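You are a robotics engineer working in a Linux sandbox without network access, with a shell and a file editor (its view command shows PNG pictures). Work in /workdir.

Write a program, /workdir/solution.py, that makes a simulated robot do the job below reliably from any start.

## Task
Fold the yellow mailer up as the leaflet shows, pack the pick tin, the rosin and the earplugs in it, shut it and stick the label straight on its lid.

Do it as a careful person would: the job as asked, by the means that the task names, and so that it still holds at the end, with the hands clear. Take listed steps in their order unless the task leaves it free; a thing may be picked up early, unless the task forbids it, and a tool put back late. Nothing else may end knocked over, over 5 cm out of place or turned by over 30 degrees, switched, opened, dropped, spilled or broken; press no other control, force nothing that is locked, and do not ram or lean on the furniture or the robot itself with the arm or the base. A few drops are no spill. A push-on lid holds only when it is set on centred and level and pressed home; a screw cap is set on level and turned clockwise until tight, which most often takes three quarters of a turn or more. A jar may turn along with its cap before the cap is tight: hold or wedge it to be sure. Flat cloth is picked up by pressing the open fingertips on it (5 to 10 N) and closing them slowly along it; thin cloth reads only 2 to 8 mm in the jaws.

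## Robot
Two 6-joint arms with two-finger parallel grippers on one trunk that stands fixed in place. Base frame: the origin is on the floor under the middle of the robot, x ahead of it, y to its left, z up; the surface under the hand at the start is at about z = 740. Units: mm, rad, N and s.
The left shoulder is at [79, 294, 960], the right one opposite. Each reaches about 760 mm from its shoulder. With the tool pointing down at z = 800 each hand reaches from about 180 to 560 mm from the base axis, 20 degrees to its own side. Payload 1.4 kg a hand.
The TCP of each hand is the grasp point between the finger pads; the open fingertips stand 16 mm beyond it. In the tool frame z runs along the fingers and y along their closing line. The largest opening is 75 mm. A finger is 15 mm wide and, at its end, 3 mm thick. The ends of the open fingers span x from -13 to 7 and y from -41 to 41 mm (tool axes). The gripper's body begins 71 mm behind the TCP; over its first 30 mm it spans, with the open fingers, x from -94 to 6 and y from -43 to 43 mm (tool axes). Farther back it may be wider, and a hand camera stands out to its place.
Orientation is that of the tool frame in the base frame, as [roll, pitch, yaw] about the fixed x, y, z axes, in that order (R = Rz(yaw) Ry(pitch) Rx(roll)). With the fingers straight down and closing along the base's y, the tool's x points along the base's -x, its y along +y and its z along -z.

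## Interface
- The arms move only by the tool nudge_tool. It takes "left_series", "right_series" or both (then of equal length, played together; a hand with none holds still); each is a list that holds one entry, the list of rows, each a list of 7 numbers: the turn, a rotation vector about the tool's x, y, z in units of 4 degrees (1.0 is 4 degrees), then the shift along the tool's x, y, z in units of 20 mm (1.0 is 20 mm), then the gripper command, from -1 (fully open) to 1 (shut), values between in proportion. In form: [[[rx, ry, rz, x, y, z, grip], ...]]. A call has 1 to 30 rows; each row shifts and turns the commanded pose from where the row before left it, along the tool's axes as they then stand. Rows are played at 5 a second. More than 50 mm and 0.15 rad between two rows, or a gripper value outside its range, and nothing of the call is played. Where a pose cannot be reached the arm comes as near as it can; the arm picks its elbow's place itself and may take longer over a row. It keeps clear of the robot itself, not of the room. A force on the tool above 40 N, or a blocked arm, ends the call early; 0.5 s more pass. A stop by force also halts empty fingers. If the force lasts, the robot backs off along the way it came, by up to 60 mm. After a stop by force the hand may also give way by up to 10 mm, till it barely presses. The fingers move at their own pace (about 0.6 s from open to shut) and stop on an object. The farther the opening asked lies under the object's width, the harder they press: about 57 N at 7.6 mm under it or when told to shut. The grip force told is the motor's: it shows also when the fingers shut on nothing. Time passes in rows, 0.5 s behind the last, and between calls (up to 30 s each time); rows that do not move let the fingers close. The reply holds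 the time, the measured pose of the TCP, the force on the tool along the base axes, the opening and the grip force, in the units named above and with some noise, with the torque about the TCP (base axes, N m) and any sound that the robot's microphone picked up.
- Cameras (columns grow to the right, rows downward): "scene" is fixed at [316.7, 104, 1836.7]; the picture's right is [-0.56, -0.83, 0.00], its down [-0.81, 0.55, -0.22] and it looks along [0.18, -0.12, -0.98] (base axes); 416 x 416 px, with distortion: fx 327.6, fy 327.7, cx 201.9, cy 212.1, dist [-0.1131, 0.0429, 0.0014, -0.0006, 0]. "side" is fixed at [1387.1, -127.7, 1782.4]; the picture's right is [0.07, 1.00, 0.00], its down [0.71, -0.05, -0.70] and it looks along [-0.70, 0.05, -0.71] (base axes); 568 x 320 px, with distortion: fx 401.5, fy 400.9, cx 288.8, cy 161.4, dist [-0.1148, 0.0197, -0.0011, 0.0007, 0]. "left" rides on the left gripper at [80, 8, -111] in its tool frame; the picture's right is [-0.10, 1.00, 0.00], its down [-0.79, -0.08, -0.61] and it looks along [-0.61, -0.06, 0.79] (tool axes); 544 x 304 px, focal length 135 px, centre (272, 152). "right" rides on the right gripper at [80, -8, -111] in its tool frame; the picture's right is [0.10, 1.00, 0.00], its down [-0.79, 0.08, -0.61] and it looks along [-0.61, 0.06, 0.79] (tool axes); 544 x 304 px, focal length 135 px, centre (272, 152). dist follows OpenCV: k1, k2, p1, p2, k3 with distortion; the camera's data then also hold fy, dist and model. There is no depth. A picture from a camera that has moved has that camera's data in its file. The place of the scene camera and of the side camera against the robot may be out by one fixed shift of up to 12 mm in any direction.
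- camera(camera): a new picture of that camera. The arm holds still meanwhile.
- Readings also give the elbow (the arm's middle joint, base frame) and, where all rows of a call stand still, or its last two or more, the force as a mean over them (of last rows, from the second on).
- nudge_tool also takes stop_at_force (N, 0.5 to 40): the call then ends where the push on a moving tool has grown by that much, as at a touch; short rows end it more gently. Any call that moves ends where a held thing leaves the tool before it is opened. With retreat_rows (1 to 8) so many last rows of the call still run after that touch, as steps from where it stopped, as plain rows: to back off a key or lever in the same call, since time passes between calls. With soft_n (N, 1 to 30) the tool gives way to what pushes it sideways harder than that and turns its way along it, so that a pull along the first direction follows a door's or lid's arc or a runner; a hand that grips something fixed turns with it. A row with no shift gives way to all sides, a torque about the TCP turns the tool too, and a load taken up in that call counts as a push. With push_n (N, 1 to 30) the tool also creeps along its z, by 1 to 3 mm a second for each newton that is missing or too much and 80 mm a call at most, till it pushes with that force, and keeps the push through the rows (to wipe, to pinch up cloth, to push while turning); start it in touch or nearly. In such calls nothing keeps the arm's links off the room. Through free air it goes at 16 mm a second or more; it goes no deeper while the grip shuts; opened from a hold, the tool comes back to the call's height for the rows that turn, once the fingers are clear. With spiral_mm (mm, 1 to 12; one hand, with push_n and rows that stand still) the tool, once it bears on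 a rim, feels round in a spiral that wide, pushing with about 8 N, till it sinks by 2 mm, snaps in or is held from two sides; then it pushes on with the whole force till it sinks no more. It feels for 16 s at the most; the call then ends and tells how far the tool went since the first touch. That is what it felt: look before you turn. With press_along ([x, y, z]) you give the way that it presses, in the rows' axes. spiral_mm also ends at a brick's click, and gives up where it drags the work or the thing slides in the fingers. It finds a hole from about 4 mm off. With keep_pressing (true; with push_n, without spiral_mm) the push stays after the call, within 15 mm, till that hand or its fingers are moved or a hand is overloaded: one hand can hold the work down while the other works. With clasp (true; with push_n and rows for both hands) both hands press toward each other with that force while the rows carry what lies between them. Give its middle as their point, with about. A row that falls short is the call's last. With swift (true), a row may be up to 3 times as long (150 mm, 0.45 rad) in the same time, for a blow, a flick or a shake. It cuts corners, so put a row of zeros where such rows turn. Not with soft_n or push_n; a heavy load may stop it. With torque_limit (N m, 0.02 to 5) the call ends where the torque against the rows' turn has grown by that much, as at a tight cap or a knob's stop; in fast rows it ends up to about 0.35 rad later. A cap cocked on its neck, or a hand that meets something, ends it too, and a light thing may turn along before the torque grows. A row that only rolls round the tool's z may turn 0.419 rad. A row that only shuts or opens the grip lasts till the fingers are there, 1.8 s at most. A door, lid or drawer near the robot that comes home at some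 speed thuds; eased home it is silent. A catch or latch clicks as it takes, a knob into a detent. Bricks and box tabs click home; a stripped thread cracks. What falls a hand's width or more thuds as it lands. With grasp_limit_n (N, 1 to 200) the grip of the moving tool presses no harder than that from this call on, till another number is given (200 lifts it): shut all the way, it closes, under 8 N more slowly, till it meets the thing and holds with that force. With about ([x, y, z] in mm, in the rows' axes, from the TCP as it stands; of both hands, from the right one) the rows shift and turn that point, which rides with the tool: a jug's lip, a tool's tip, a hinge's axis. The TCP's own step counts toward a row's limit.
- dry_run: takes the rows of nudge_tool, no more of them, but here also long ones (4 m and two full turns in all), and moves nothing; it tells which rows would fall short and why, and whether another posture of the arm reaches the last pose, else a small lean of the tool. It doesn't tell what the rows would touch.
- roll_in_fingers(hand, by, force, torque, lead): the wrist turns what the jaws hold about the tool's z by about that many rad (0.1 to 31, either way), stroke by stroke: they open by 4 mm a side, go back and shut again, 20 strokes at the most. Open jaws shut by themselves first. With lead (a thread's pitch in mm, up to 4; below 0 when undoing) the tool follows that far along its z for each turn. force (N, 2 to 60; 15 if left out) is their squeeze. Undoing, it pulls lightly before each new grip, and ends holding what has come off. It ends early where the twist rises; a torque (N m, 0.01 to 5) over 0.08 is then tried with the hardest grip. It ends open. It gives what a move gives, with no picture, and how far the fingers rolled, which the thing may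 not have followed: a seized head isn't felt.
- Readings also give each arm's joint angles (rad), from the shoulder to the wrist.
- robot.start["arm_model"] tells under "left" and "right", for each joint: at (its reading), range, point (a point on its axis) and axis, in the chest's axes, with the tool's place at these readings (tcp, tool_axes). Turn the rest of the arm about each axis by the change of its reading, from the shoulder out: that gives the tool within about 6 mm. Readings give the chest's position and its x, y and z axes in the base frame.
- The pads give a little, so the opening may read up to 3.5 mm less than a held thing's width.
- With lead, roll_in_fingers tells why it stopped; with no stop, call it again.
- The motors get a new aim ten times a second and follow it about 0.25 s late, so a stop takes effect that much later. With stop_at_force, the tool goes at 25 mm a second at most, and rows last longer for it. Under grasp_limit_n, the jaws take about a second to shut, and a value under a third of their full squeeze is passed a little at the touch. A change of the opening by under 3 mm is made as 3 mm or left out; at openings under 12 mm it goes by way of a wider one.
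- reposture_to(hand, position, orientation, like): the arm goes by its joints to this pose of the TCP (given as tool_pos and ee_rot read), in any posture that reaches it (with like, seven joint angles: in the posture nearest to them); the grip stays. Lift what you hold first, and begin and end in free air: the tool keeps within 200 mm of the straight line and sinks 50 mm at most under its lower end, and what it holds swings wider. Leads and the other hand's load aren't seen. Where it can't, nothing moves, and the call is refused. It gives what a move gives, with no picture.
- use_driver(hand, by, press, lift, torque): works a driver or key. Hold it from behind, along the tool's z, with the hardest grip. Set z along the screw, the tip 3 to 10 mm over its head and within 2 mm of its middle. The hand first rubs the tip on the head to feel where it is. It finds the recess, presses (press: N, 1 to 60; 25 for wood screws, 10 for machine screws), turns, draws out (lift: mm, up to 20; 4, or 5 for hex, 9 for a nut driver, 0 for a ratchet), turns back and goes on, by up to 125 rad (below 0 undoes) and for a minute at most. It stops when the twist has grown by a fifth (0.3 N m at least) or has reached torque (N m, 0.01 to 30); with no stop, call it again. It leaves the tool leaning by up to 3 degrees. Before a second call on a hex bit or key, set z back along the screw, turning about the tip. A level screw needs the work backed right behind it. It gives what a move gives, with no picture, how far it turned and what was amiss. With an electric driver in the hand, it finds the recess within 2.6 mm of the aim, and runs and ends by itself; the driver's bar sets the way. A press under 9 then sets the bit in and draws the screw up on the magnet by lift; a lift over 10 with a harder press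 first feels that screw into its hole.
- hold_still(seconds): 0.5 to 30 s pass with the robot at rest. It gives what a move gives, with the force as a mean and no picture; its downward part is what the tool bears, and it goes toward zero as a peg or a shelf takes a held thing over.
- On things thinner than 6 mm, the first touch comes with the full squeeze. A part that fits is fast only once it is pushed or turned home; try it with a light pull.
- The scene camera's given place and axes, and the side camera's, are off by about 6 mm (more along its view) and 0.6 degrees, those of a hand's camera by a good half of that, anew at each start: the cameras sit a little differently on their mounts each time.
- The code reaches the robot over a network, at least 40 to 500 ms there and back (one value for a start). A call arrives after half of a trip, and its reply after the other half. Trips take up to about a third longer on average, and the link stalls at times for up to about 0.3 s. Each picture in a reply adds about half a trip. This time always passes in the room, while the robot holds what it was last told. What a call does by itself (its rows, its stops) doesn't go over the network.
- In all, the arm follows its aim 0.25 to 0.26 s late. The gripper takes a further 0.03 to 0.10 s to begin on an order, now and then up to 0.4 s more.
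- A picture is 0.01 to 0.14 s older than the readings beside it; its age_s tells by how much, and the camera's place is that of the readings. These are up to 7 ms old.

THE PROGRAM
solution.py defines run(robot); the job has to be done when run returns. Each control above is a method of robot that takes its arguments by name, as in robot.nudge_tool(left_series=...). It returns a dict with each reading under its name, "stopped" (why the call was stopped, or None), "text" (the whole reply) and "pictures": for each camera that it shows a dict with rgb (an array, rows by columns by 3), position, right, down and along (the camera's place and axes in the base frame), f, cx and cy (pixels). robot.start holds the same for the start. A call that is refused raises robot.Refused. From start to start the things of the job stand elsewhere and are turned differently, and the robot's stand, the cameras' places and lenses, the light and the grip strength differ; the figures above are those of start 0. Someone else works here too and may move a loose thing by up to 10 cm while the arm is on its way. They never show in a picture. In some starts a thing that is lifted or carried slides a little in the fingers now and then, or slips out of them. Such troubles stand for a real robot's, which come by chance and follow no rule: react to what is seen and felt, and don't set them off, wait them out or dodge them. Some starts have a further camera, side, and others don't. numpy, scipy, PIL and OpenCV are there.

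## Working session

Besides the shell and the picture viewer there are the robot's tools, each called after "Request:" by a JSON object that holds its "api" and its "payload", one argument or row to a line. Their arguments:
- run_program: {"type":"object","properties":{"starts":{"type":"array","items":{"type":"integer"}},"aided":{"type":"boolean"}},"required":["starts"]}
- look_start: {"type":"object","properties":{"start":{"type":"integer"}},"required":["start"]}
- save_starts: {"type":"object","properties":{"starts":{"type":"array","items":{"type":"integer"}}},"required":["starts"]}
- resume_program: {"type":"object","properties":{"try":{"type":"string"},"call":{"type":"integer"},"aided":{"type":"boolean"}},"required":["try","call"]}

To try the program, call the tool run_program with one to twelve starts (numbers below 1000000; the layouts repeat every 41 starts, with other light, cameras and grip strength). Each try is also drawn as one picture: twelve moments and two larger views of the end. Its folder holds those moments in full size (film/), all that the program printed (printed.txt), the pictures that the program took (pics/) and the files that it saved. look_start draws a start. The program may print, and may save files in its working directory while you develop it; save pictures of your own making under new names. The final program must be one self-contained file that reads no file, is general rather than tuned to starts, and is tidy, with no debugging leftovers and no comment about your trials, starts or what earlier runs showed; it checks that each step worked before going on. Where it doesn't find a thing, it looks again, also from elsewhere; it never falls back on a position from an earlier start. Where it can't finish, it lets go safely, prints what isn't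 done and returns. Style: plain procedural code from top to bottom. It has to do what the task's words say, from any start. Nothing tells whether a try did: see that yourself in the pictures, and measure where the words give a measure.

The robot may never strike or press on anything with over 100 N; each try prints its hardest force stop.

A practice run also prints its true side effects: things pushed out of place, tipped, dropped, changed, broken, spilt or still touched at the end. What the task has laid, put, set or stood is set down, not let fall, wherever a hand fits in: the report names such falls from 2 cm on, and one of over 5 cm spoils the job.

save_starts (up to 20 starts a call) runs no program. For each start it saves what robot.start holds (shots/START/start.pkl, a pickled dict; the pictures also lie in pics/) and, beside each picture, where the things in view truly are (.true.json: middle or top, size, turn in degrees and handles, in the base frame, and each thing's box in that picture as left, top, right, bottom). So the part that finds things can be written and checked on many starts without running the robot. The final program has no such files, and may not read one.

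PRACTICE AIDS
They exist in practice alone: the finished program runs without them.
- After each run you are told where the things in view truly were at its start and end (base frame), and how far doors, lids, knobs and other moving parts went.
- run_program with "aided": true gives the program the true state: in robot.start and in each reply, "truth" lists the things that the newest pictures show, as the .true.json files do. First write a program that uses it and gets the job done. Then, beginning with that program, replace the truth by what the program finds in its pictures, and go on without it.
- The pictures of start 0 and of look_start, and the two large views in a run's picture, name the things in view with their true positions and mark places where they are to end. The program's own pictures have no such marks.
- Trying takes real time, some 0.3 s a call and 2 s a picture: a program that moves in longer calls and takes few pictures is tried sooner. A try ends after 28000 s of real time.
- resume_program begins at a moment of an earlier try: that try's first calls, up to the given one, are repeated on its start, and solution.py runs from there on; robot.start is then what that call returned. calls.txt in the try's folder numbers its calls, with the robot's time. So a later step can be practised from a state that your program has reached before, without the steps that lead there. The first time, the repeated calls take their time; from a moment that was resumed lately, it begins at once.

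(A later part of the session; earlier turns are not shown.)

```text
truly, parts that move: yellow mailer left inner wall turns from 90 (shut) to 0 (open) degrees: 0 at the start, 0 to 0 on the way, 0 at the end; yellow mailer left wall top turns from 90 (shut) to 0 (open) degrees: 0 at the start, 0 to 0 on the way, -0 at the end; yellow mailer front wall turns from 90 (shut) to 0 (open) degrees: 0 at the start, 0 to 0.6 on the way, 0 at the end; yellow mailer right front ear turns from 90 (shut) to 0 (open) degrees: -0 at the start, -0 to 81.5 on the way, 43.8 at the end; yellow mailer left outer wall turns from 90 (shut) to 0 (open) degrees: -0 at the start, -0 to 0.6 on the way, 0 at the end; yellow mailer right outer wall turns from 90 (shut) to 0 (open) degrees: -0 at the start, -0 to 0.2 on the way, 0 at the end; yellow mailer left back ear turns from 90 (shut) to 0 (open) degrees: 0 at the start, -11.9 to 85.7 on the way, 9.4 at the end; yellow mailer right wall top turns from 90 (shut) to 0 (open) degrees: 0 at the start, -0.2 to 0 on the way, -0 at the end
raising the front wall: a pose was out of reach
raising the front wall: a pose was out of reach
raising the front wall: a pose was out of reach
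raising the front wall: a pose was out of reach
raising the front wall: a pose was out of reach

start 14: the program ran to its end; ended at 860 s after 430 calls; force stops 0; side effects: none; picture: runs/081_start14/film.png
truly, at the start (base frame, mm): yellow mailer middle [416.0, -164.0, 741.0], turned -111.0 degrees; pick tin middle [300.0, 264.0, 748.0], turned -82.0 degrees; yellow mailer inside top [420.0, -166.0, 743.0], turned -111.0 degrees; rosin middle [525.0, 276.0, 748.0], turned -165.0 degrees; earplugs middle [428.0, 204.0, 748.0], turned -85.0 degrees; label middle [398.0, -473.0, 815.0], turned -92.0 degrees; yellow mailer front wall middle [327.0, -130.0, 741.0], turned to 0.0 degrees (shut 90.0, open 0.0); yellow mailer right front ear middle [283.0, -249.0, 741.0], turned to -0.0 degrees (shut 90.0, open 0.0); yellow mailer left front ear middle [373.0, -12.0, 741.0], turned to -0.0 degrees (shut 90.0, open 0.0); yellow mailer right outer wall middle [367.0, -295.0, 741.0], turned to -0.0 degrees (shut 90.0, open 0.0); yellow mailer left outer wall middle [466.0, -33.0, 741.0], turned to -0.0 degrees (shut 90.0, open 0.0); yellow mailer left inner wall middle [495.0, 42.0, 741.0], turned to 0.0 degrees (shut 90.0, open 0.0); yellow mailer back wall middle [506.0, -198.0, 741.0], turned to -0.0 degrees (shut 90.0, open 0.0); yellow mailer right wall top middle [352.0, -333.0, 741.0], turned to 0.0 degrees (shut 90.0, open 0.0); yellow mailer left wall top middle [481.0, 5.0, 741.0], turned to 0.0 degrees (shut 90.0, open 0.0); yellow mailer right back ear middle [460.0, -316.0, 741.0], turned to 0.0 degrees (shut 90.0, open 0.0)
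truly, at the end (base frame, mm): yellow mailer middle [411.0, -11.0, 741.0], turned -96.0 degrees; pick tin middle [336.0, 351.0, 748.0], turned -69.0 degrees; yellow mailer inside top [415.0, -12.0, 743.0], turned -96.0 degrees; rosin middle [547.0, 347.0, 748.0], turned -164.0 degrees; earplugs middle [441.0, 350.0, 748.0], turned -85.0 degrees; label middle [398.0, -473.0, 815.0], turned -92.0 degrees; yellow mailer right lid wing middle [510.0, -143.0, 861.0], turned to 0.0 degrees (shut 90.0, open 0.0); yellow mailer left front ear middle [368.0, 120.0, 777.0], turned to 11.5 degrees (shut 90.0, open 0.0); yellow mailer right inner wall middle [387.0, -231.0, 742.0], turned to 0.0 degrees (shut 90.0, open 0.0); yellow mailer right back ear middle [449.0, -119.0, 785.0], turned to 82.6 degrees (shut 90.0, open 0.0); yellow mailer right wall top middle [392.0, -191.0, 742.0], turned to -0.0 degrees (shut 90.0, open 0.0); yellow mailer right front ear middle [337.0, -130.0, 777.0], turned to 2.3 degrees (shut 90.0, open 0.0); yellow mailer left inner wall middle [435.0, 208.0, 742.0], turned to 0.0 degrees (shut 90.0, open 0.0); yellow mailer left wall top middle [431.0, 168.0, 742.0], turned to 1.1 degrees (shut 90.0, open 0.0); yellow mailer right outer wall middle [396.0, -151.0, 742.0], turned to 0.4 degrees (shut 90.0, open 0.0); yellow mailer left lid wing middle [543.0, 93.0, 858.0], turned to -17.9 degrees (shut 90.0, open 0.0)
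truly, parts that move: yellow mailer front wall turns from 90 (shut) to 0 (open) degrees: 0 at the start, 0 to 142.5 on the way, 84.8 at the end; yellow mailer right front ear turns from 90 (shut) to 0 (open) degrees: -0 at the start, -23.6 to 81.2 on the way, 2.3 at the end; yellow mailer left front ear turns from 90 (shut) to 0 (open) degrees: -0 at the start, -1.2 to 24.6 on the way, 11.5 at the end; yellow mailer right outer wall turns from 90 (shut) to 0 (open) degrees: -0 at the start, -0 to 1.3 on the way, 0.4 at the end; yellow mailer left outer wall turns from 90 (shut) to 0 (open) degrees: -0 at the start, -4.5 to 0.4 on the way, -0 at the end; yellow mailer left inner wall turns from 90 (shut) to 0 (open) degrees: 0 at the start, 0 to 0.1 on the way, 0 at the end; yellow mailer back wall turns from 90 (shut) to 0 (open) degrees: -0 at the start, -0.4 to 142.3 on the way, 66.1 at the end; yellow mailer right wall top turns from 90 (shut) to 0 (open) degrees: 0 at the start, -0.1 to 0.2 on the way, -0 at the end

start 0: the program ran to its end; ended at 1406 s after 725 calls; force stops 0; side effects: none; picture: runs/081_start0/film.png
truly, at the start (base frame, mm): yellow mailer middle [432.0, -45.0, 741.0], turned -74.0 degrees; pick tin middle [311.0, 261.0, 748.0], turned -69.0 degrees; yellow mailer inside top [436.0, -44.0, 743.0], turned -74.0 degrees; rosin middle [543.0, 288.0, 748.0], turned -124.0 degrees; earplugs middle [421.0, 304.0, 748.0], turned -96.0 degrees; label middle [408.0, -421.0, 815.0], turned -97.0 degrees; yellow mailer left inner wall middle [373.0, 167.0, 741.0], turned to 0.0 degrees (shut 90.0, open 0.0); yellow mailer front wall middle [340.0, -71.0, 741.0], turned to 0.0 degrees (shut 90.0, open 0.0); yellow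 mailer left wall top middle [383.0, 129.0, 741.0], turned to 0.0 degrees (shut 90.0, open 0.0); yellow mailer right front ear middle [375.0, -193.0, 741.0], turned to -0.0 degrees (shut 90.0, open 0.0); yellow mailer left outer wall middle [394.0, 90.0, 741.0], turned to -0.0 degrees (shut 90.0, open 0.0); yellow mailer left front ear middle [307.0, 51.0, 741.0], turned to -0.0 degrees (shut 90.0, open 0.0); yellow mailer right outer wall middle [470.0, -181.0, 741.0], turned to -0.0 degrees (shut 90.0, open 0.0); yellow mailer left back ear middle [489.0, 102.0, 741.0], turned to 0.0 degrees (shut 90.0, open 0.0); yellow mailer right wall top middle [481.0, -220.0, 741.0], turned to 0.0 degrees (shut 90.0, open 0.0); yellow mailer right inner wall middle [492.0, -258.0, 741.0], turned to 0.0 degrees (shut 90.0, open 0.0)
truly, at the end (base frame, mm): yellow mailer middle [403.0, -8.0, 741.0], turned -87.0 degrees; pick tin middle [412.0, -35.0, 751.0], turned 3.0 degrees; yellow mailer inside top [407.0, -8.0, 743.0], turned -87.0 degrees; rosin middle [406.0, 28.0, 751.0], turned -178.0 degrees; earplugs middle [406.0, -29.0, 768.0], turned -178.0 degrees; label middle [408.0, -421.0, 815.0], turned -97.0 degrees; yellow mailer right wall top middle [408.0, -108.0, 816.0], turned to 83.6 degrees (shut 90.0, open 0.0); yellow mailer right lid wing middle [402.0, -100.0, 825.0], turned to 90.5 degrees (shut 90.0, open 0.0); yellow mailer left wall top middle [398.0, 92.0, 816.0], turned to 86.4 degrees (shut 90.0, open 0.0); yellow mailer left lid wing middle [394.0, 81.0, 825.0], turned to 95.7 degrees (shut 90.0, open 0.0); yellow mailer right outer wall middle [408.0, -111.0, 779.0], turned to 89.7 degrees (shut 90.0, open 0.0); yellow mailer right inner wall middle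 [408.0, -104.0, 780.0], turned to 95.8 degrees (shut 90.0, open 0.0); yellow mailer right front ear middle [376.0, -109.0, 777.0], turned to 89.5 degrees (shut 90.0, open 0.0); yellow mailer left outer wall middle [398.0, 96.0, 779.0], turned to 89.7 degrees (shut 90.0, open 0.0); yellow mailer left inner wall middle [399.0, 88.0, 779.0], turned to 93.1 degrees (shut 90.0, open 0.0); yellow mailer right back ear middle [440.0, -106.0, 777.0], turned to 89.5 degrees (shut 90.0, open 0.0)
truly, parts that move: yellow mailer left inner wall turns from 90 (shut) to 0 (open) degrees: 0 at the start, 0 to 127.7 on the way, 93.1 at the end; yellow mailer front wall turns from 90 (shut) to 0 (open) degrees: 0 at the start, 0 to 142.8 on the way, 90.9 at the end; yellow mailer left wall top turns from 90 (shut) to 0 (open) degrees: 0 at the start, -2.3 to 87.6 on the way, 86.4 at the end; yellow mailer right front ear turns from 90 (shut) to 0 (open) degrees: -0 at the start, -23.5 to 150.2 on the way, 89.5 at the end; yellow mailer left outer wall turns from 90 (shut) to 0 (open) degrees: -0 at the start, -0 to 90.4 on the way, 89.7 at the end; yellow mailer left front ear turns from 90 (shut) to 0 (open) degrees: -0 at the start, -1.2 to 143.5 on the way, 89.5 at the end; yellow mailer right outer wall turns from 90 (shut) to 0 (open) degrees: -0 at the start, -0 to 90.4 on the way, 89.7 at the end; yellow mailer left back ear turns from 90 (shut) to 0 (open) degrees: 0 at the start, -12.4 to 140.5 on the way, 89.5 at the end
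packing the rosin: the rosin is not in the fingers

start 2: the program ran to its end; ended at 1599 s after 715 calls; force stops 0; side effects: none; picture: runs/081_start2/film.png
truly, at the start (base frame, mm): yellow mailer middle [447.0, -15.0, 741.0], turned -90.0 degrees; pick tin middle [381.0, 338.0, 748.0], turned -90.0 degrees; yellow mailer inside top [451.0, -15.0, 743.0], turned -90.0 degrees; rosin middle [581.0, 301.0, 748.0], turned -140.0 degrees; earplugs middle [485.0, 328.0, 748.0], turned -77.0 degrees; label middle [425.0, -364.0, 815.0], turned -97.0 degrees; yellow mailer left front ear middle [352.0, 111.0, 741.0], turned to -0.0 degrees (shut 90.0, open 0.0); yellow mailer left inner wall middle [446.0, 205.0, 741.0], turned to 0.0 degrees (shut 90.0, open 0.0); yellow mailer left wall top middle [446.0, 166.0, 741.0], turned to 0.0 degrees (shut 90.0, open 0.0); yellow mailer left outer wall middle [446.0, 125.0, 741.0], turned to -0.0 degrees (shut 90.0, open 0.0); yellow mailer right front ear middle [353.0, -142.0, 741.0], turned to -0.0 degrees (shut 90.0, open 0.0); yellow mailer front wall middle [351.0, -16.0, 741.0], turned to 0.0 degrees (shut 90.0, open 0.0); yellow mailer left back ear middle [541.0, 112.0, 741.0], turned to 0.0 degrees (shut 90.0, open 0.0); yellow mailer right outer wall middle [448.0, -156.0, 741.0], turned to -0.0 degrees (shut 90.0, open 0.0); yellow mailer right wall top middle [448.0, -196.0, 741.0], turned to 0.0 degrees (shut 90.0, open 0.0); yellow mailer right inner wall middle [448.0, -236.0, 741.0], turned to 0.0 degrees (shut 90.0, open 0.0)
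truly, at the end (base frame, mm): yellow mailer middle [387.0, 44.0, 741.0], turned -99.0 degrees; pick tin middle [375.0, 20.0, 751.0], turned 173.0 degrees; yellow mailer inside top [390.0, 44.0, 743.0], turned -99.0 degrees; rosin middle [397.0, 86.0, 751.0], turned 170.0 degrees; earplugs middle [388.0, 24.0, 768.0], turned -7.0 degrees; label middle [425.0, -364.0, 815.0], turned -97.0 degrees; yellow mailer left lid wing middle [396.0, 136.0, 825.0], turned to 89.6 degrees (shut 90.0, open 0.0); yellow mailer left wall top middle [403.0, 143.0, 816.0], turned to 87.6 degrees (shut 90.0, open 0.0); yellow mailer right wall top middle [370.0, -55.0, 816.0], turned to 82.1 degrees (shut 90.0, open 0.0); yellow mailer right lid wing middle [367.0, -45.0, 825.0], turned to 91.7 degrees (shut 90.0, open 0.0); yellow mailer left front ear middle [371.0, 148.0, 777.0], turned to 89.5 degrees (shut 90.0, open 0.0); yellow mailer left outer wall middle [403.0, 146.0, 779.0], turned to 89.6 degrees (shut 90.0, open 0.0); yellow mailer left inner wall middle [402.0, 139.0, 779.0], turned to 91.9 degrees (shut 90.0, open 0.0); yellow mailer right outer wall middle [370.0, -58.0, 779.0], turned to 89.7 degrees (shut 90.0, open 0.0); yellow mailer right back ear middle [402.0, -60.0, 777.0], turned to 89.5 degrees (shut 90.0, open 0.0); yellow mailer right inner wall middle [371.0, -51.0, 780.0], turned to 97.3 degrees (shut 90.0, open 0.0)
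truly, parts that move: yellow mailer left front ear turns from 90 (shut) to 0 (open) degrees: -0 at the start, -1.2 to 148 on the way, 89.5 at the end; yellow mailer left inner wall turns from 90 (shut) to 0 (open) degrees: 0 at the start, 0 to 131.9 on the way, 91.9 at the end; yellow mailer left wall top turns from 90 (shut) to 0 (open) degrees: 0 at the start, 0 to 88.8 on the way, 87.6 at the end; yellow mailer left outer wall turns from 90 (shut) to 0 (open) degrees: -0 at the start, -3.3 to 90.5 on the way, 89.6 at the end; yellow mailer right front ear turns from 90 (shut) to 0 (open) degrees: -0 at the start, -23.7 to 146.6 on the way, 89.5 at the end; yellow mailer front wall turns from 90 (shut) to 0 (open) degrees: 0 at the start, -0.1 to 141.2 on the way, 91 at the end; yellow mailer left back ear turns from 90 (shut) to 0 (open) degrees: 0 at the start, -13.1 to 143.4 on the way, 89.5 at the end; yellow mailer right outer wall turns from 90 (shut) to 0 (open) degrees: -0 at the start, -0 to 90.4 on the way, 89.7 at the end

start 5: the program ran to its end; ended at 540 s after 363 calls; force stops 0; side effects: none; picture: runs/081_start5/film.png
truly, at the start (base frame, mm): yellow mailer middle [372.0, -95.0, 741.0], turned -97.0 degrees; pick tin middle [273.0, 215.0, 748.0], turned -95.0 degrees; yellow mailer inside top [376.0, -95.0, 743.0], turned -97.0 degrees; rosin middle [497.0, 245.0, 748.0], turned -30.0 degrees; earplugs middle [360.0, 230.0, 748.0], turned -86.0 degrees; label middle [372.0, -469.0, 815.0], turned -77.0 degrees; yellow mailer right outer wall middle [354.0, -234.0, 741.0], turned to -0.0 degrees (shut 90.0, open 0.0); yellow mailer right front ear middle [262.0, -209.0, 741.0], turned to -0.0 degrees (shut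 90.0, open 0.0); yellow mailer right wall top middle [349.0, -274.0, 741.0], turned to 0.0 degrees (shut 90.0, open 0.0); yellow mailer right back ear middle [450.0, -232.0, 741.0], turned to 0.0 degrees (shut 90.0, open 0.0); yellow mailer front wall middle [277.0, -83.0, 741.0], turned to 0.0 degrees (shut 90.0, open 0.0); yellow mailer back wall middle [467.0, -107.0, 741.0], turned to -0.0 degrees (shut 90.0, open 0.0); yellow mailer right inner wall middle [344.0, -314.0, 741.0], turned to 0.0 degrees (shut 90.0, open 0.0); yellow mailer left inner wall middle [399.0, 124.0, 741.0], turned to 0.0 degrees (shut 90.0, open 0.0); yellow mailer left front ear middle [293.0, 42.0, 741.0], turned to -0.0 degrees (shut 90.0, open 0.0); yellow mailer left wall top middle [394.0, 84.0, 741.0], turned to 0.0 degrees (shut 90.0, open 0.0)
truly, at the end (base frame, mm): yellow mailer middle [371.0, -3.0, 741.0], turned -77.0 degrees; pick tin middle [327.0, 351.0, 748.0], turned -86.0 degrees; yellow mailer inside top [375.0, -2.0, 743.0], turned -77.0 degrees; rosin middle [542.0, 357.0, 748.0], turned -30.0 degrees; earplugs middle [440.0, 348.0, 748.0], turned -87.0 degrees; label middle [372.0, -469.0, 815.0], turned -77.0 degrees; yellow mailer left inner wall middle [323.0, 213.0, 742.0], turned to 0.0 degrees (shut 90.0, open 0.0); yellow mailer left wall top middle [332.0, 174.0, 742.0], turned to 0.1 degrees (shut 90.0, open 0.0); yellow mailer right inner wall middle [420.0, -218.0, 742.0], turned to -0.0 degrees (shut 90.0, open 0.0); yellow mailer right wall top middle [411.0, -179.0, 742.0], turned to 0.0 degrees (shut 90.0, open 0.0); yellow mailer left outer wall middle [341.0, 135.0, 742.0], turned to 0.0 degrees (shut 90.0, open 0.0); yellow mailer right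 outer wall middle [402.0, -140.0, 742.0], turned to 0.0 degrees (shut 90.0, open 0.0); yellow mailer right front ear middle [307.0, -147.0, 742.0], turned to 0.0 degrees (shut 90.0, open 0.0); yellow mailer left back ear middle [436.0, 142.0, 742.0], turned to 0.0 degrees (shut 90.0, open 0.0); yellow mailer left front ear middle [251.0, 100.0, 742.0], turned to 0.0 degrees (shut 90.0, open 0.0); yellow mailer right back ear middle [491.0, -105.0, 742.0], turned to 0.0 degrees (shut 90.0, open 0.0)
truly, parts that move: yellow mailer right outer wall turns from 90 (shut) to 0 (open) degrees: -0 at the start, -0 to -0 on the way, 0 at the end; yellow mailer right front ear turns from 90 (shut) to 0 (open) degrees: -0 at the start, -0 to -0 on the way, 0 at the end; yellow mailer right wall top turns from 90 (shut) to 0 (open) degrees: 0 at the start, 0 to 0 on the way, 0 at the end; yellow mailer right back ear turns from 90 (shut) to 0 (open) degrees: 0 at the start, 0 to 0 on the way, 0 at the end; yellow mailer front wall turns from 90 (shut) to 0 (open) degrees: 0 at the start, 0 to 0 on the way, 0 at the end; yellow mailer back wall turns from 90 (shut) to 0 (open) degrees: -0 at the start, -0 to -0 on the way, -0 at the end; yellow mailer right inner wall turns from 90 (shut) to 0 (open) degrees: 0 at the start, 0 to 0 on the way, -0 at the end; yellow mailer left inner wall turns from 90 (shut) to 0 (open) degrees: 0 at the start, 0 to 0.1 on the way, 0 at the end
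raising the back wall: the ear stayed flat
raising the back wall: the ear stayed flat
raising the back wall: the ear stayed flat
raising the back wall: the ear stayed flat
raising the back wall: the ear stayed flat

start 7: the program ran to its end; ended at 1684 s after 731 calls; force stops 0; side effects: none; picture: runs/081_start7/film.png
truly, at the start (base frame, mm): yellow mailer middle [446.0, -189.0, 741.0], turned -109.0 degrees; pick tin middle [300.0, 225.0, 748.0], turned -89.0 degrees; yellow mailer inside top [450.0, -190.0, 743.0], turned -109.0 degrees; rosin middle [549.0, 254.0, 748.0], turned -38.0 degrees; earplugs middle [435.0, 194.0, 748.0], turned -109.0 degrees; label middle [423.0, -525.0, 815.0], turned -83.0 degrees; yellow mailer front wall middle [355.0, -158.0, 741.0], turned to 0.0 degrees (shut 90.0, open 0.0); yellow mailer right front ear middle [316.0, -278.0, 741.0], turned to -0.0 degrees (shut 90.0, open 0.0); yellow mailer left front ear middle [397.0, -39.0, 741.0], turned to -0.0 degrees (shut 90.0, open 0.0); yellow mailer right outer wall middle [401.0, -322.0, 741.0], turned to -0.0 degrees (shut 90.0, open 0.0); yellow mailer left outer wall middle [491.0, -56.0, 741.0], turned to -0.0 degrees (shut 90.0, open 0.0); yellow mailer back wall middle [537.0, -219.0, 741.0], turned to -0.0 degrees (shut 90.0, open 0.0); yellow mailer right wall top middle [388.0, -360.0, 741.0], turned to 0.0 degrees (shut 90.0, open 0.0); yellow mailer left wall top middle [504.0, -17.0, 741.0], turned to 0.0 degrees (shut 90.0, open 0.0); yellow mailer right back ear middle [495.0, -339.0, 741.0], turned to 0.0 degrees (shut 90.0, open 0.0); yellow mailer left inner wall middle [516.0, 20.0, 741.0], turned to 0.0 degrees (shut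 90.0, open 0.0)
truly, at the end (base frame, mm): yellow mailer middle [367.0, 25.0, 741.0], turned -94.0 degrees; pick tin middle [372.0, 0.0, 751.0], turned -3.0 degrees; yellow mailer inside top [371.0, 24.0, 743.0], turned -94.0 degrees; rosin middle [374.0, 65.0, 751.0], turned -4.0 degrees; earplugs middle [363.0, 6.0, 768.0], turned 177.0 degrees; label middle [423.0, -525.0, 815.0], turned -83.0 degrees; yellow mailer left lid wing middle [369.0, 117.0, 824.0], turned to 88.6 degrees (shut 90.0, open 0.0); yellow mailer left wall top middle [374.0, 124.0, 816.0], turned to 83.6 degrees (shut 90.0, open 0.0); yellow mailer right wall top middle [361.0, -75.0, 815.0], turned to 93.5 degrees (shut 90.0, open 0.0); yellow mailer right lid wing middle [356.0, -67.0, 824.0], turned to 89.2 degrees (shut 90.0, open 0.0); yellow mailer left outer wall middle [374.0, 128.0, 779.0], turned to 89.7 degrees (shut 90.0, open 0.0); yellow mailer left front ear middle [342.0, 127.0, 777.0], turned to 89.5 degrees (shut 90.0, open 0.0); yellow mailer left inner wall middle [374.0, 121.0, 780.0], turned to 95.8 degrees (shut 90.0, open 0.0); yellow mailer right outer wall middle [360.0, -79.0, 779.0], turned to 89.7 degrees (shut 90.0, open 0.0); yellow mailer right inner wall middle [361.0, -72.0, 779.0], turned to 85.9 degrees (shut 90.0, open 0.0); yellow mailer left back ear middle [406.0, 122.0, 777.0], turned to 89.5 degrees (shut 90.0, open 0.0)
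truly, parts that move: yellow mailer front wall turns from 90 (shut) to 0 (open) degrees: 0 at the start, -0.3 to 142.6 on the way, 90.9 at the end; yellow mailer right front ear turns from 90 (shut) to 0 (open) degrees: -0 at the start, -23 to 149.2 on the way, 89.5 at the end; yellow mailer left front ear turns from 90 (shut) to 0 (open) degrees: -0 at the start, -1.2 to 147.1 on the way, 89.5 at the end; yellow mailer right outer wall turns from 90 (shut) to 0 (open) degrees: -0 at the start, -0 to 90.4 on the way, 89.7 at the end; yellow mailer left outer wall turns from 90 (shut) to 0 (open) degrees: -0 at the start, -1.2 to 91.2 on the way, 89.7 at the end; yellow mailer back wall turns from 90 (shut) to 0 (open) degrees: -0 at the start, -0.3 to 142.6 on the way, 91 at the end; yellow mailer right wall top turns from 90 (shut) to 0 (open) degrees: 0 at the start, -2.7 to 93.8 on the way, 93.5 at the end; yellow mailer left wall top turns from 90 (shut) to 0 (open) degrees: 0 at the start, 0 to 85.8 on the way, 83.6 at the end

start 19: the program ran to its end; ended at 95 s after 52 calls; force stops 0; side effects: none; picture: runs/081_start19/film.png
truly, at the start (base frame, mm): yellow mailer middle [372.0, 39.0, 741.0], turned -117.0 degrees; pick tin middle [282.0, 346.0, 748.0], turned -72.0 degrees; yellow mailer inside top [376.0, 37.0, 743.0], turned -117.0 degrees; rosin middle [502.0, 444.0, 748.0], turned 179.0 degrees; earplugs middle [382.0, 408.0, 748.0], turned -92.0 degrees; label middle [358.0, -331.0, 815.0], turned -78.0 degrees; yellow mailer right front ear middle [231.0, -32.0, 741.0], turned to -0.0 degrees (shut 90.0, open 0.0); yellow mailer right outer wall middle [309.0, -87.0, 741.0], turned to -0.0 degrees (shut 90.0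, open 0.0); yellow mailer right wall top middle [291.0, -123.0, 741.0], turned to 0.0 degrees (shut 90.0, open 0.0); yellow mailer right inner wall middle [273.0, -158.0, 741.0], turned to 0.0 degrees (shut 90.0, open 0.0); yellow mailer front wall middle [287.0, 82.0, 741.0], turned to 0.0 degrees (shut 90.0, open 0.0); yellow mailer right back ear middle [400.0, -117.0, 741.0], turned to 0.0 degrees (shut 90.0, open 0.0); yellow mailer back wall middle [458.0, -5.0, 741.0], turned to -0.0 degrees (shut 90.0, open 0.0); yellow mailer right lid wing middle [489.0, -154.0, 741.0], turned to 0.0 degrees (shut 90.0, open 0.0); yellow mailer left front ear middle [345.0, 194.0, 741.0], turned to -0.0 degrees (shut 90.0, open 0.0); yellow mailer left outer wall middle [436.0, 164.0, 741.0], turned to -0.0 degrees (shut 90.0, open 0.0)
truly, at the end (base frame, mm): yellow mailer middle [372.0, 39.0, 741.0], turned -117.0 degrees; pick tin middle [282.0, 346.0, 748.0], turned -72.0 degrees; yellow mailer inside top [376.0, 37.0, 743.0], turned -117.0 degrees; rosin middle [502.0, 444.0, 748.0], turned 179.0 degrees; earplugs middle [382.0, 408.0, 748.0], turned -92.0 degrees; label middle [358.0, -331.0, 815.0], turned -78.0 degrees; label feeder middle [395.0, -323.0, 777.0], turned -78.0 degrees; yellow mailer left front ear middle [345.0, 194.0, 741.0], turned to -0.0 degrees (shut 90.0, open 0.0); yellow mailer left inner wall middle [472.0, 236.0, 741.0], turned to 0.0 degrees (shut 90.0, open 0.0); yellow mailer left wall top middle [454.0, 200.0, 741.0], turned to 0.0 degrees (shut 90.0, open 0.0); yellow mailer left outer wall middle [436.0, 164.0, 741.0], turned to -0.0 degrees (shut 90.0, open 0.0); yellow mailer front wall middle [287.0, 82.0, 741.0], turned to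 0.0 degrees (shut 90.0, open 0.0); yellow mailer right lid wing middle [489.0, -154.0, 741.0], turned to 0.0 degrees (shut 90.0, open 0.0); yellow mailer right back ear middle [400.0, -117.0, 741.0], turned to 0.0 degrees (shut 90.0, open 0.0); yellow mailer right inner wall middle [273.0, -158.0, 741.0], turned to 0.0 degrees (shut 90.0, open 0.0); yellow mailer left back ear middle [514.0, 109.0, 741.0], turned to 0.0 degrees (shut 90.0, open 0.0)
truly, parts that move: yellow mailer right front ear turns from 90 (shut) to 0 (open) degrees: -0 at the start, -0 to -0 on the way, -0 at the end; yellow mailer right outer wall turns from 90 (shut) to 0 (open) degrees: -0 at the start, -0 to -0 on the way, -0 at the end; yellow mailer right wall top turns from 90 (shut) to 0 (open) degrees: 0 at the start, 0 to 0 on the way, 0 at the end; yellow mailer right inner wall turns from 90 (shut) to 0 (open) degrees: 0 at the start, 0 to 0 on the way, 0 at the end; yellow mailer front wall turns from 90 (shut) to 0 (open) degrees: 0 at the start, 0 to 0 on the way, 0 at the end; yellow mailer right back ear turns from 90 (shut) to 0 (open) degrees: 0 at the start, 0 to 0 on the way, 0 at the end; yellow mailer back wall turns from 90 (shut) to 0 (open) degrees: -0 at the start, -0 to -0 on the way, -0 at the end; yellow mailer right lid wing turns from 90 (shut) to 0 (open) degrees: 0 at the start, 0 to 0 on the way, 0 at the end

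start 1: the program ran to its end; ended at 449 s after 270 calls; force stops 0; side effects: none; picture: runs/081_start1/film.png
truly, at the start (base frame, mm): yellow mailer middle [391.0, -91.0, 741.0], turned -117.0 degrees; pick tin middle [278.0, 279.0, 748.0], turned -72.0 degrees; yellow mailer inside top [394.0, -92.0, 743.0], turned -117.0 degrees; rosin middle [478.0, 334.0, 748.0], turned 64.0 degrees; earplugs middle [366.0, 343.0, 748.0], turned -103.0 degrees; label middle [369.0, -373.0, 815.0], turned -102.0 degrees; yellow mailer right front ear middle [248.0, -159.0, 741.0], turned to -0.0 degrees (shut 90.0, open 0.0); yellow mailer front wall middle [306.0, -46.0, 741.0], turned to 0.0 degrees (shut 90.0, open 0.0); yellow mailer right outer wall middle [326.0, -215.0, 741.0], turned to -0.0 degrees (shut 90.0, open 0.0); yellow mailer left front ear middle [365.0, 65.0, 741.0], turned to -0.0 degrees (shut 90.0, open 0.0); yellow mailer right wall top middle [307.0, -251.0, 741.0], turned to 0.0 degrees (shut 90.0, open 0.0); yellow mailer left inner wall middle [492.0, 105.0, 741.0], turned to 0.0 degrees (shut 90.0, open 0.0); yellow mailer right inner wall middle [289.0, -286.0, 741.0], turned to 0.0 degrees (shut 90.0, open 0.0); yellow mailer right back ear middle [416.0, -246.0, 741.0], turned to 0.0 degrees (shut 90.0, open 0.0); yellow mailer back wall middle [476.0, -135.0, 741.0], turned to -0.0 degrees (shut 90.0, open 0.0); yellow mailer left wall top middle [474.0, 70.0, 741.0], turned to 0.0 degrees (shut 90.0, open 0.0)
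truly, at the end (base frame, mm): yellow mailer middle [382.0, 17.0, 741.0], turned -74.0 degrees; pick tin middle [324.0, 377.0, 748.0], turned -57.0 degrees; yellow mailer inside top [386.0, 18.0, 743.0], turned -74.0 degrees; rosin middle [539.0, 373.0, 748.0], turned 65.0 degrees; earplugs middle [439.0, 376.0, 748.0], turned -103.0 degrees; label middle [369.0, -373.0, 815.0], turned -102.0 degrees; yellow mailer left lid wing middle [434.0, 156.0, 869.0], turned to -14.6 degrees (shut 90.0, open 0.0); yellow mailer left back ear middle [405.0, 154.0, 777.0], turned to 10.5 degrees (shut 90.0, open 0.0); yellow mailer right front ear middle [326.0, -124.0, 760.0], turned to 43.9 degrees (shut 90.0, open 0.0); yellow mailer right lid wing middle [496.0, -75.0, 871.0], turned to 0.0 degrees (shut 90.0, open 0.0); yellow mailer left inner wall middle [320.0, 228.0, 742.0], turned to 0.0 degrees (shut 90.0, open 0.0); yellow mailer left wall top middle [331.0, 190.0, 742.0], turned to -0.0 degrees (shut 90.0, open 0.0); yellow mailer right inner wall middle [445.0, -195.0, 742.0], turned to 0.1 degrees (shut 90.0, open 0.0); yellow mailer right wall top middle [434.0, -157.0, 742.0], turned to -0.1 degrees (shut 90.0, open 0.0); yellow mailer left outer wall middle [342.0, 151.0, 742.0], turned to 0.0 degrees (shut 90.0, open 0.0); yellow mailer right outer wall middle [422.0, -118.0, 742.0], turned to 0.0 degrees (shut 90.0, open 0.0)
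truly, parts that move: yellow mailer right front ear turns from 90 (shut) to 0 (open) degrees: -0 at the start, -0 to 82 on the way, 43.9 at the end; yellow mailer front wall turns from 90 (shut) to 0 (open) degrees: 0 at the start, 0 to 0.7 on the way, 0.3 at the end; yellow mailer right outer wall turns from 90 (shut) to 0 (open) degrees: -0 at the start, -0 to 0.1 on the way, 0 at the end; yellow mailer left front ear turns from 90 (shut) to 0 (open) degrees: -0 at the start, -0 to 0.8 on the way, 0.8 at the end; yellow mailer right wall top turns from 90 (shut) to 0 (open) degrees: 0 at the start, -0.1 to 0.1 on the way, -0.1 at the end; yellow mailer left inner wall turns from 90 (shut) to 0 (open) degrees: 0 at the start, 0 to 0 on the way, 0 at the end; yellow mailer right inner wall turns from 90 (shut) to 0 (open) degrees: 0 at the start, 0 to 0.1 on the way, 0.1 at the end; yellow mailer right back ear turns from 90 (shut) to 0 (open) degrees: 0 at the start, -1.1 to 0 on the way, -1.1 at the end
raising the front wall: a pose was out of reach
raising the front wall: a pose was out of reach
raising the front wall: a pose was out of reach
raising the front wall: a pose was out of reach
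raising the front wall: a pose was out of reach

start 10: the program ran to its end; ended at 1992 s after 828 calls; force stops 0; side effects: none; picture: runs/081_start10/film.png
truly, at the start (base frame, mm): yellow mailer middle [307.0, -142.0, 741.0], turned -112.0 degrees; pick tin middle [220.0, 281.0, 748.0], turned -74.0 degrees; yellow mailer inside top [311.0, -143.0, 743.0], turned -112.0 degrees; rosin middle [422.0, 276.0, 748.0], turned -66.0 degrees; earplugs middle [327.0, 264.0, 748.0], turned -73.0 degrees; label middle [334.0, -427.0, 815.0], turned -56.0 degrees; yellow mailer left inner wall middle [391.0, 62.0, 741.0], turned to 0.0 degrees (shut 90.0, open 0.0); yellow mailer front wall middle [219.0, -105.0, 741.0], turned to 0.0 degrees (shut 90.0, open 0.0); yellow mailer left wall top middle [376.0, 25.0, 741.0], turned to 0.0 degrees (shut 90.0, open 0.0); yellow mailer left front ear middle [268.0, 11.0, 741.0], turned to -0.0 degrees (shut 90.0, open 0.0); yellow mailer left outer wall middle [361.0, -12.0, 741.0], turned to -0.0 degrees (shut 90.0, open 0.0); yellow mailer right front ear middle [171.0, -222.0, 741.0], turned to -0.0 degrees (shut 90.0, open 0.0); yellow mailer back wall middle [396.0, -178.0, 741.0], turned to -0.0 degrees (shut 90.0, open 0.0); yellow mailer right outer wall middle [253.0, -272.0, 741.0], turned to -0.0 degrees (shut 90.0, open 0.0); yellow mailer left back ear middle [443.0, -61.0, 741.0], turned to 0.0 degrees (shut 90.0, open 0.0); yellow mailer right wall top middle [238.0, -309.0, 741.0], turned to 0.0 degrees (shut 90.0, open 0.0)
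truly, at the end (base frame, mm): yellow mailer middle [221.0, -48.0, 741.0], turned -90.0 degrees; pick tin middle [230.0, -81.0, 751.0], turned 0.0 degrees; yellow mailer inside top [225.0, -48.0, 743.0], turned -90.0 degrees; rosin middle [226.0, -8.0, 751.0], turned -3.0 degrees; label middle [334.0, -427.0, 815.0], turned -56.0 degrees; yellow mailer right lid wing middle [218.0, -139.0, 835.0], turned to 91.1 degrees (shut 90.0, open 0.0); label feeder middle [366.0, -406.0, 777.0], turned -56.0 degrees; yellow mailer right wall top middle [220.0, -148.0, 816.0], turned to 83.2 degrees (shut 90.0, open 0.0); yellow mailer left wall top middle [221.0, 52.0, 816.0], turned to 87.5 degrees (shut 90.0, open 0.0); yellow mailer left lid wing middle [218.0, 42.0, 835.0], turned to 95.1 degrees (shut 90.0, open 0.0); yellow mailer right back ear middle [252.0, -148.0, 777.0], turned to 89.5 degrees (shut 90.0, open 0.0); yellow mailer left back ear middle [253.0, 52.0, 777.0], turned to 89.5 degrees (shut 90.0, open 0.0); yellow mailer right outer wall middle [220.0, -151.0, 779.0], turned to 89.7 degrees (shut 90.0, open 0.0); yellow mailer left outer wall middle [221.0, 56.0, 779.0], turned to 89.6 degrees (shut 90.0, open 0.0); yellow mailer right inner wall middle [220.0, -144.0, 780.0], turned to 96.2 degrees (shut 90.0, open 0.0); yellow mailer left inner wall middle [221.0, 48.0, 779.0], turned to 91.9 degrees (shut 90.0, open 0.0)
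truly, parts that move: yellow mailer left inner wall turns from 90 (shut) to 0 (open) degrees: 0 at the start, 0 to 124.3 on the way, 91.9 at the end; yellow mailer front wall turns from 90 (shut) to 0 (open) degrees: 0 at the start, 0 to 143.5 on the way, 90.1 at the end; yellow mailer left wall top turns from 90 (shut) to 0 (open) degrees: 0 at the start, -2.7 to 88.7 on the way, 87.5 at the end; yellow mailer left front ear turns from 90 (shut) to 0 (open) degrees: -0 at the start, -1.8 to 141.4 on the way, 89.5 at the end; yellow mailer left outer wall turns from 90 (shut) to 0 (open) degrees: -0 at the start, -0.2 to 93 on the way, 89.6 at the end; yellow mailer right front ear turns from 90 (shut) to 0 (open) degrees: -0 at the start, -23.1 to 144.6 on the way, 89.5 at the end; yellow mailer back wall turns from 90 (shut) to 0 (open) degrees: -0 at the start, -0 to 140.9 on the way, 91 at the end; yellow mailer right outer wall turns from 90 (shut) to 0 (open) degrees: -0 at the start, -0 to 90.4 on the way, 89.7 at the end
raising the back wall: the ear stayed flat
shutting the lid: a pose was out of reach
shutting the lid: a pose was out of reach
shutting the lid: a pose was out of reach

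start 18: the program ran to its end; ended at 1448 s after 725 calls; force stops 1, the hardest at 40 N; side effects: merch mailer lid is still touched; merch mailer left side is still touched; picture: runs/081_start18/film.png
truly, at the start (base frame, mm): yellow mailer middle [419.0, -24.0, 741.0], turned -107.0 degrees; pick tin middle [315.0, 361.0, 748.0], turned -82.0 degrees; yellow mailer inside top [423.0, -25.0, 743.0], turned -107.0 degrees; rosin middle [547.0, 400.0, 748.0], turned 3.0 degrees; earplugs middle [433.0, 296.0, 748.0], turned -71.0 degrees; label middle [412.0, -400.0, 815.0], turned -101.0 degrees; label feeder middle [449.0, -407.0, 777.0], turned -101.0 degrees; yellow mailer left inner wall middle [484.0, 187.0, 741.0], turned to 0.0 degrees (shut 90.0, open 0.0); yellow mailer left front ear middle [366.0, 125.0, 741.0], turned to -0.0 degrees (shut 90.0, open 0.0); yellow mailer right inner wall middle [354.0, -235.0, 741.0], turned to 0.0 degrees (shut 90.0, open 0.0); yellow mailer left wall top middle [473.0, 149.0, 741.0], turned to 0.0 degrees (shut 90.0, open 0.0); yellow mailer left outer wall middle [461.0, 110.0, 741.0], turned to -0.0 degrees (shut 90.0, open 0.0); yellow mailer right wall top middle [366.0, -197.0, 741.0], turned to 0.0 degrees (shut 90.0, open 0.0); yellow mailer right outer wall middle [378.0, -158.0, 741.0], turned to -0.0 degrees (shut 90.0, open 0.0); yellow mailer front wall middle [328.0, 4.0, 741.0], turned to 0.0 degrees (shut 90.0, open 0.0); yellow mailer right front ear middle [291.0, -117.0, 741.0], turned to -0.0 degrees (shut 90.0, open 0.0)
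truly, at the end (base frame, mm): yellow mailer middle [403.0, -27.0, 741.0], turned -77.0 degrees; pick tin middle [412.0, -51.0, 751.0], turned 13.0 degrees; yellow mailer inside top [407.0, -26.0, 743.0], turned -77.0 degrees; rosin middle [394.0, 19.0, 751.0], turned 13.0 degrees; earplugs middle [414.0, -40.0, 768.0], turned 12.0 degrees; label middle [412.0, -400.0, 815.0], turned -101.0 degrees; yellow mailer right wall top middle [426.0, -124.0, 816.0], turned to 83.9 degrees (shut 90.0, open 0.0); yellow mailer left front ear middle [349.0, 63.0, 777.0], turned to 90.1 degrees (shut 90.0, open 0.0); yellow mailer right lid wing middle [424.0, -116.0, 790.0], turned to 91.6 degrees (shut 90.0, open 0.0); yellow mailer left outer wall middle [379.0, 73.0, 779.0], turned to 90.3 degrees (shut 90.0, open 0.0); yellow mailer left inner wall middle [381.0, 66.0, 780.0], turned to 95.4 degrees (shut 90.0, open 0.0); yellow mailer right inner wall middle [425.0, -121.0, 780.0], turned to 95.5 degrees (shut 90.0, open 0.0); yellow mailer left lid wing middle [381.0, 63.0, 790.0], turned to 89.3 degrees (shut 90.0, open 0.0); yellow mailer right outer wall middle [427.0, -128.0, 779.0], turned to 89.7 degrees (shut 90.0, open 0.0); yellow mailer left wall top middle [380.0, 70.0, 816.0], turned to 84.0 degrees (shut 90.0, open 0.0); yellow mailer right back ear middle [457.0, -117.0, 777.0], turned to 89.5 degrees (shut 90.0, open 0.0)
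truly, parts that move: yellow mailer left inner wall turns from 90 (shut) to 0 (open) degrees: 0 at the start, 0 to 128.2 on the way, 95.4 at the end; yellow mailer left front ear turns from 90 (shut) to 0 (open) degrees: -0 at the start, -1.2 to 144.1 on the way, 90.1 at the end; yellow mailer right inner wall turns from 90 (shut) to 0 (open) degrees: 0 at the start, -0.1 to 134.7 on the way, 95.5 at the end; yellow mailer left wall top turns from 90 (shut) to 0 (open) degrees: 0 at the start, -2.4 to 88.4 on the way, 84 at the end; yellow mailer left outer wall turns from 90 (shut) to 0 (open) degrees: -0 at the start, -0 to 90.4 on the way, 90.3 at the end; yellow mailer right wall top turns from 90 (shut) to 0 (open) degrees: 0 at the start, -2 to 84.1 on the way, 83.9 at the end; yellow mailer right outer wall turns from 90 (shut) to 0 (open) degrees: -0 at the start, -2.1 to 90.4 on the way, 89.7 at the end; yellow mailer front wall turns from 90 (shut) to 0 (open) degrees: 0 at the start, 0 to 140.5 on the way, 91 at the end
shutting the lid: a pose was out of reach
```

```bash
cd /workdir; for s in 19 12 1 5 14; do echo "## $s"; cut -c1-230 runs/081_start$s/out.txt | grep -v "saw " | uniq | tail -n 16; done
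```

```text
## 19
cal [371.2, 27.3, -28.9] off [-0.8, -11.7] -1.9
== 38 t78 r68 surveyed
FAILED GiveUp('the label was not found') prepare:7>seek_label:59>seek:73>seek:48
end call 52 t 95 real 84 cpu 3
## 12
  MSG raising the front wall: a pose was out of reach
   T (387,21,17.2) back79 LBE9 LW-13 RFE44  | 0.8 
== 226 t389 r470 raising the front wall
  ! 228 attempt:79>raise_wall:263>pinch:239  ["right hand out of reach, approached as far as the arm can: row 2 (row 2: the arm would meet the robot's body; short by 3.0 mm and 0.017 rad)"]
  MSG raising the front wall: a pose was out of reach
   T (387,21,17.2) back79 LBE9 LW-13 RFE44  | 0.8 
== 236 t404 r483 raising the front wall
  ! 238 attempt:79>raise_wall:263>pinch:239  ["right hand out of reach, approached as far as the arm can: row 2 (row 2: the arm would meet the robot's body; short by 7.0 mm and 0.052 rad)"]
  MSG raising the front wall: a pose was out of reach
   T (387,21,17.2) back79 LBE9 LW-13 RFE44  | 0.8 
== 246 t420 r498 raising the front wall
  ! 248 attempt:79>raise_wall:263>pinch:239  ["right hand out of reach, approached as far as the arm can: row 2 (row 2: the arm would meet the robot's body; short by 4.0 mm and 0.035 rad)"]
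  MSG raising the front wall: a pose was out of reach
   T (387,21,17.2) back79 LBE9 LW-13 RFE44  | 0.8 
FAILED GiveUp('raising the front wall') raise_walls:16>achieve:78>achieve:93
end call 256 t 435 real 513 cpu 12
## 1
  MSG raising the front wall: a pose was out of reach
   T (393,24,16.6) back80 LBE10 LW-15 RFE44  | 0.8 
== 246 t412 r515 raising the front wall
  ! 247 attempt:79>raise_wall:263>pinch:238>travel:123  ["right hand out of reach, approached as far as the arm can: row 13 (row 13: the arm would meet the robot's body; short by 10.0 mm and 0.052 rad)"]
  MSG raising the front wall: a pose was out of reach
   T (393,24,16.6) back80 LBE10 LW-15 RFE44  | 0.8 
== 254 t424 r525 raising the front wall
  ! 255 attempt:79>raise_wall:263>pinch:238>travel:123  ["right hand out of reach, approached as far as the arm can: row 13 (row 13: the arm would meet the robot's body; short by 10.0 mm and 0.052 rad)"]
  MSG raising the front wall: a pose was out of reach
   T (393,24,16.6) back80 LBE10 LW-15 RFE44  | 0.8 
== 262 t436 r536 raising the front wall
  ! 263 attempt:79>raise_wall:263>pinch:238>travel:123  ["right hand out of reach, approached as far as the arm can: row 13 (row 13: the arm would meet the robot's body; short by 10.0 mm and 0.052 rad)"]
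  MSG raising the front wall: a pose was out of reach
   T (393,24,16.6) back80 LBE10 LW-15 RFE44  | 0.7 
FAILED GiveUp('raising the front wall') raise_walls:16>achieve:78>achieve:93
end call 270 t 448 real 547 cpu 13
## 5
  MSG raising the back wall: the ear stayed flat
   T (374,-4,11.8)   | 0.8 
== 266 t391 r468 raising the back wall
   T (374,-4,12.8)   | 0.8 
  MSG raising the back wall: the ear stayed flat
   T (374,-4,12.8)   | 0.8 
== 299 t441 r537 raising the back wall
   T (374,-4,12.8)   | 0.8 
  MSG raising the back wall: the ear stayed flat
   T (374,-4,12.8)   | 0.8 
== 330 t490 r598 raising the back wall
   T (373,-5,12.8)   | 0.8 
  MSG raising the back wall: the ear stayed flat
   T (373,-5,12.8)   | 0.9 
FAILED GiveUp('raising the back wall') raise_walls:16>achieve:78>achieve:93
end call 363 t 540 real 665 cpu 13
## 14
   T (394,-0,-0.4) front84 back66 LBE84 LW-18  | 0.8 
== 307 t562 r712 folding in the right back ear
   T (394,-0,-0.4) front84 back64 LBE84 LW-18 RBE83  | 0.8 y+4
== 322 t608 r786 folding in the left front ear
   T (406,1,-6.4) front85 back64 LFE8 LBE84 LW-18 RBE83  | 0.8 
== 337 t655 r851 folding in the left front ear
   T (405,1,-2.4) front85 back64 LFE8 LBE84 LW-18 RBE83  | 0.8 
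   T (411,-3,-5.4) front85 back65 LFE9 LBE84 LW-18 RBE83  | 0.8 
== 368 t723 r949 folding in the left front ear
   T (406,-2,-2.4) front85 back65 LFE9 LBE84 LW-18 RBE83  | 0.8 
   T (412,-6,-5.4) front85 back66 LFE10 LBE84 LW-18 RBE83  | 0.8 
== 399 t791 r1053 folding in the left front ear
   T (406,-2,-2.4) front85 back66 LFE10 LBE84 LW-18 RBE83  | 0.8 y+3
   T (412,-6,-5.4) front85 back66 LFE12 LBE84 LW-18 RBE83  | 0.8 
FAILED GiveUp('folding in the left front ear') fold_ears:23>achieve:78>achieve:93
end call 430 t 859 real 1155 cpu 21
```

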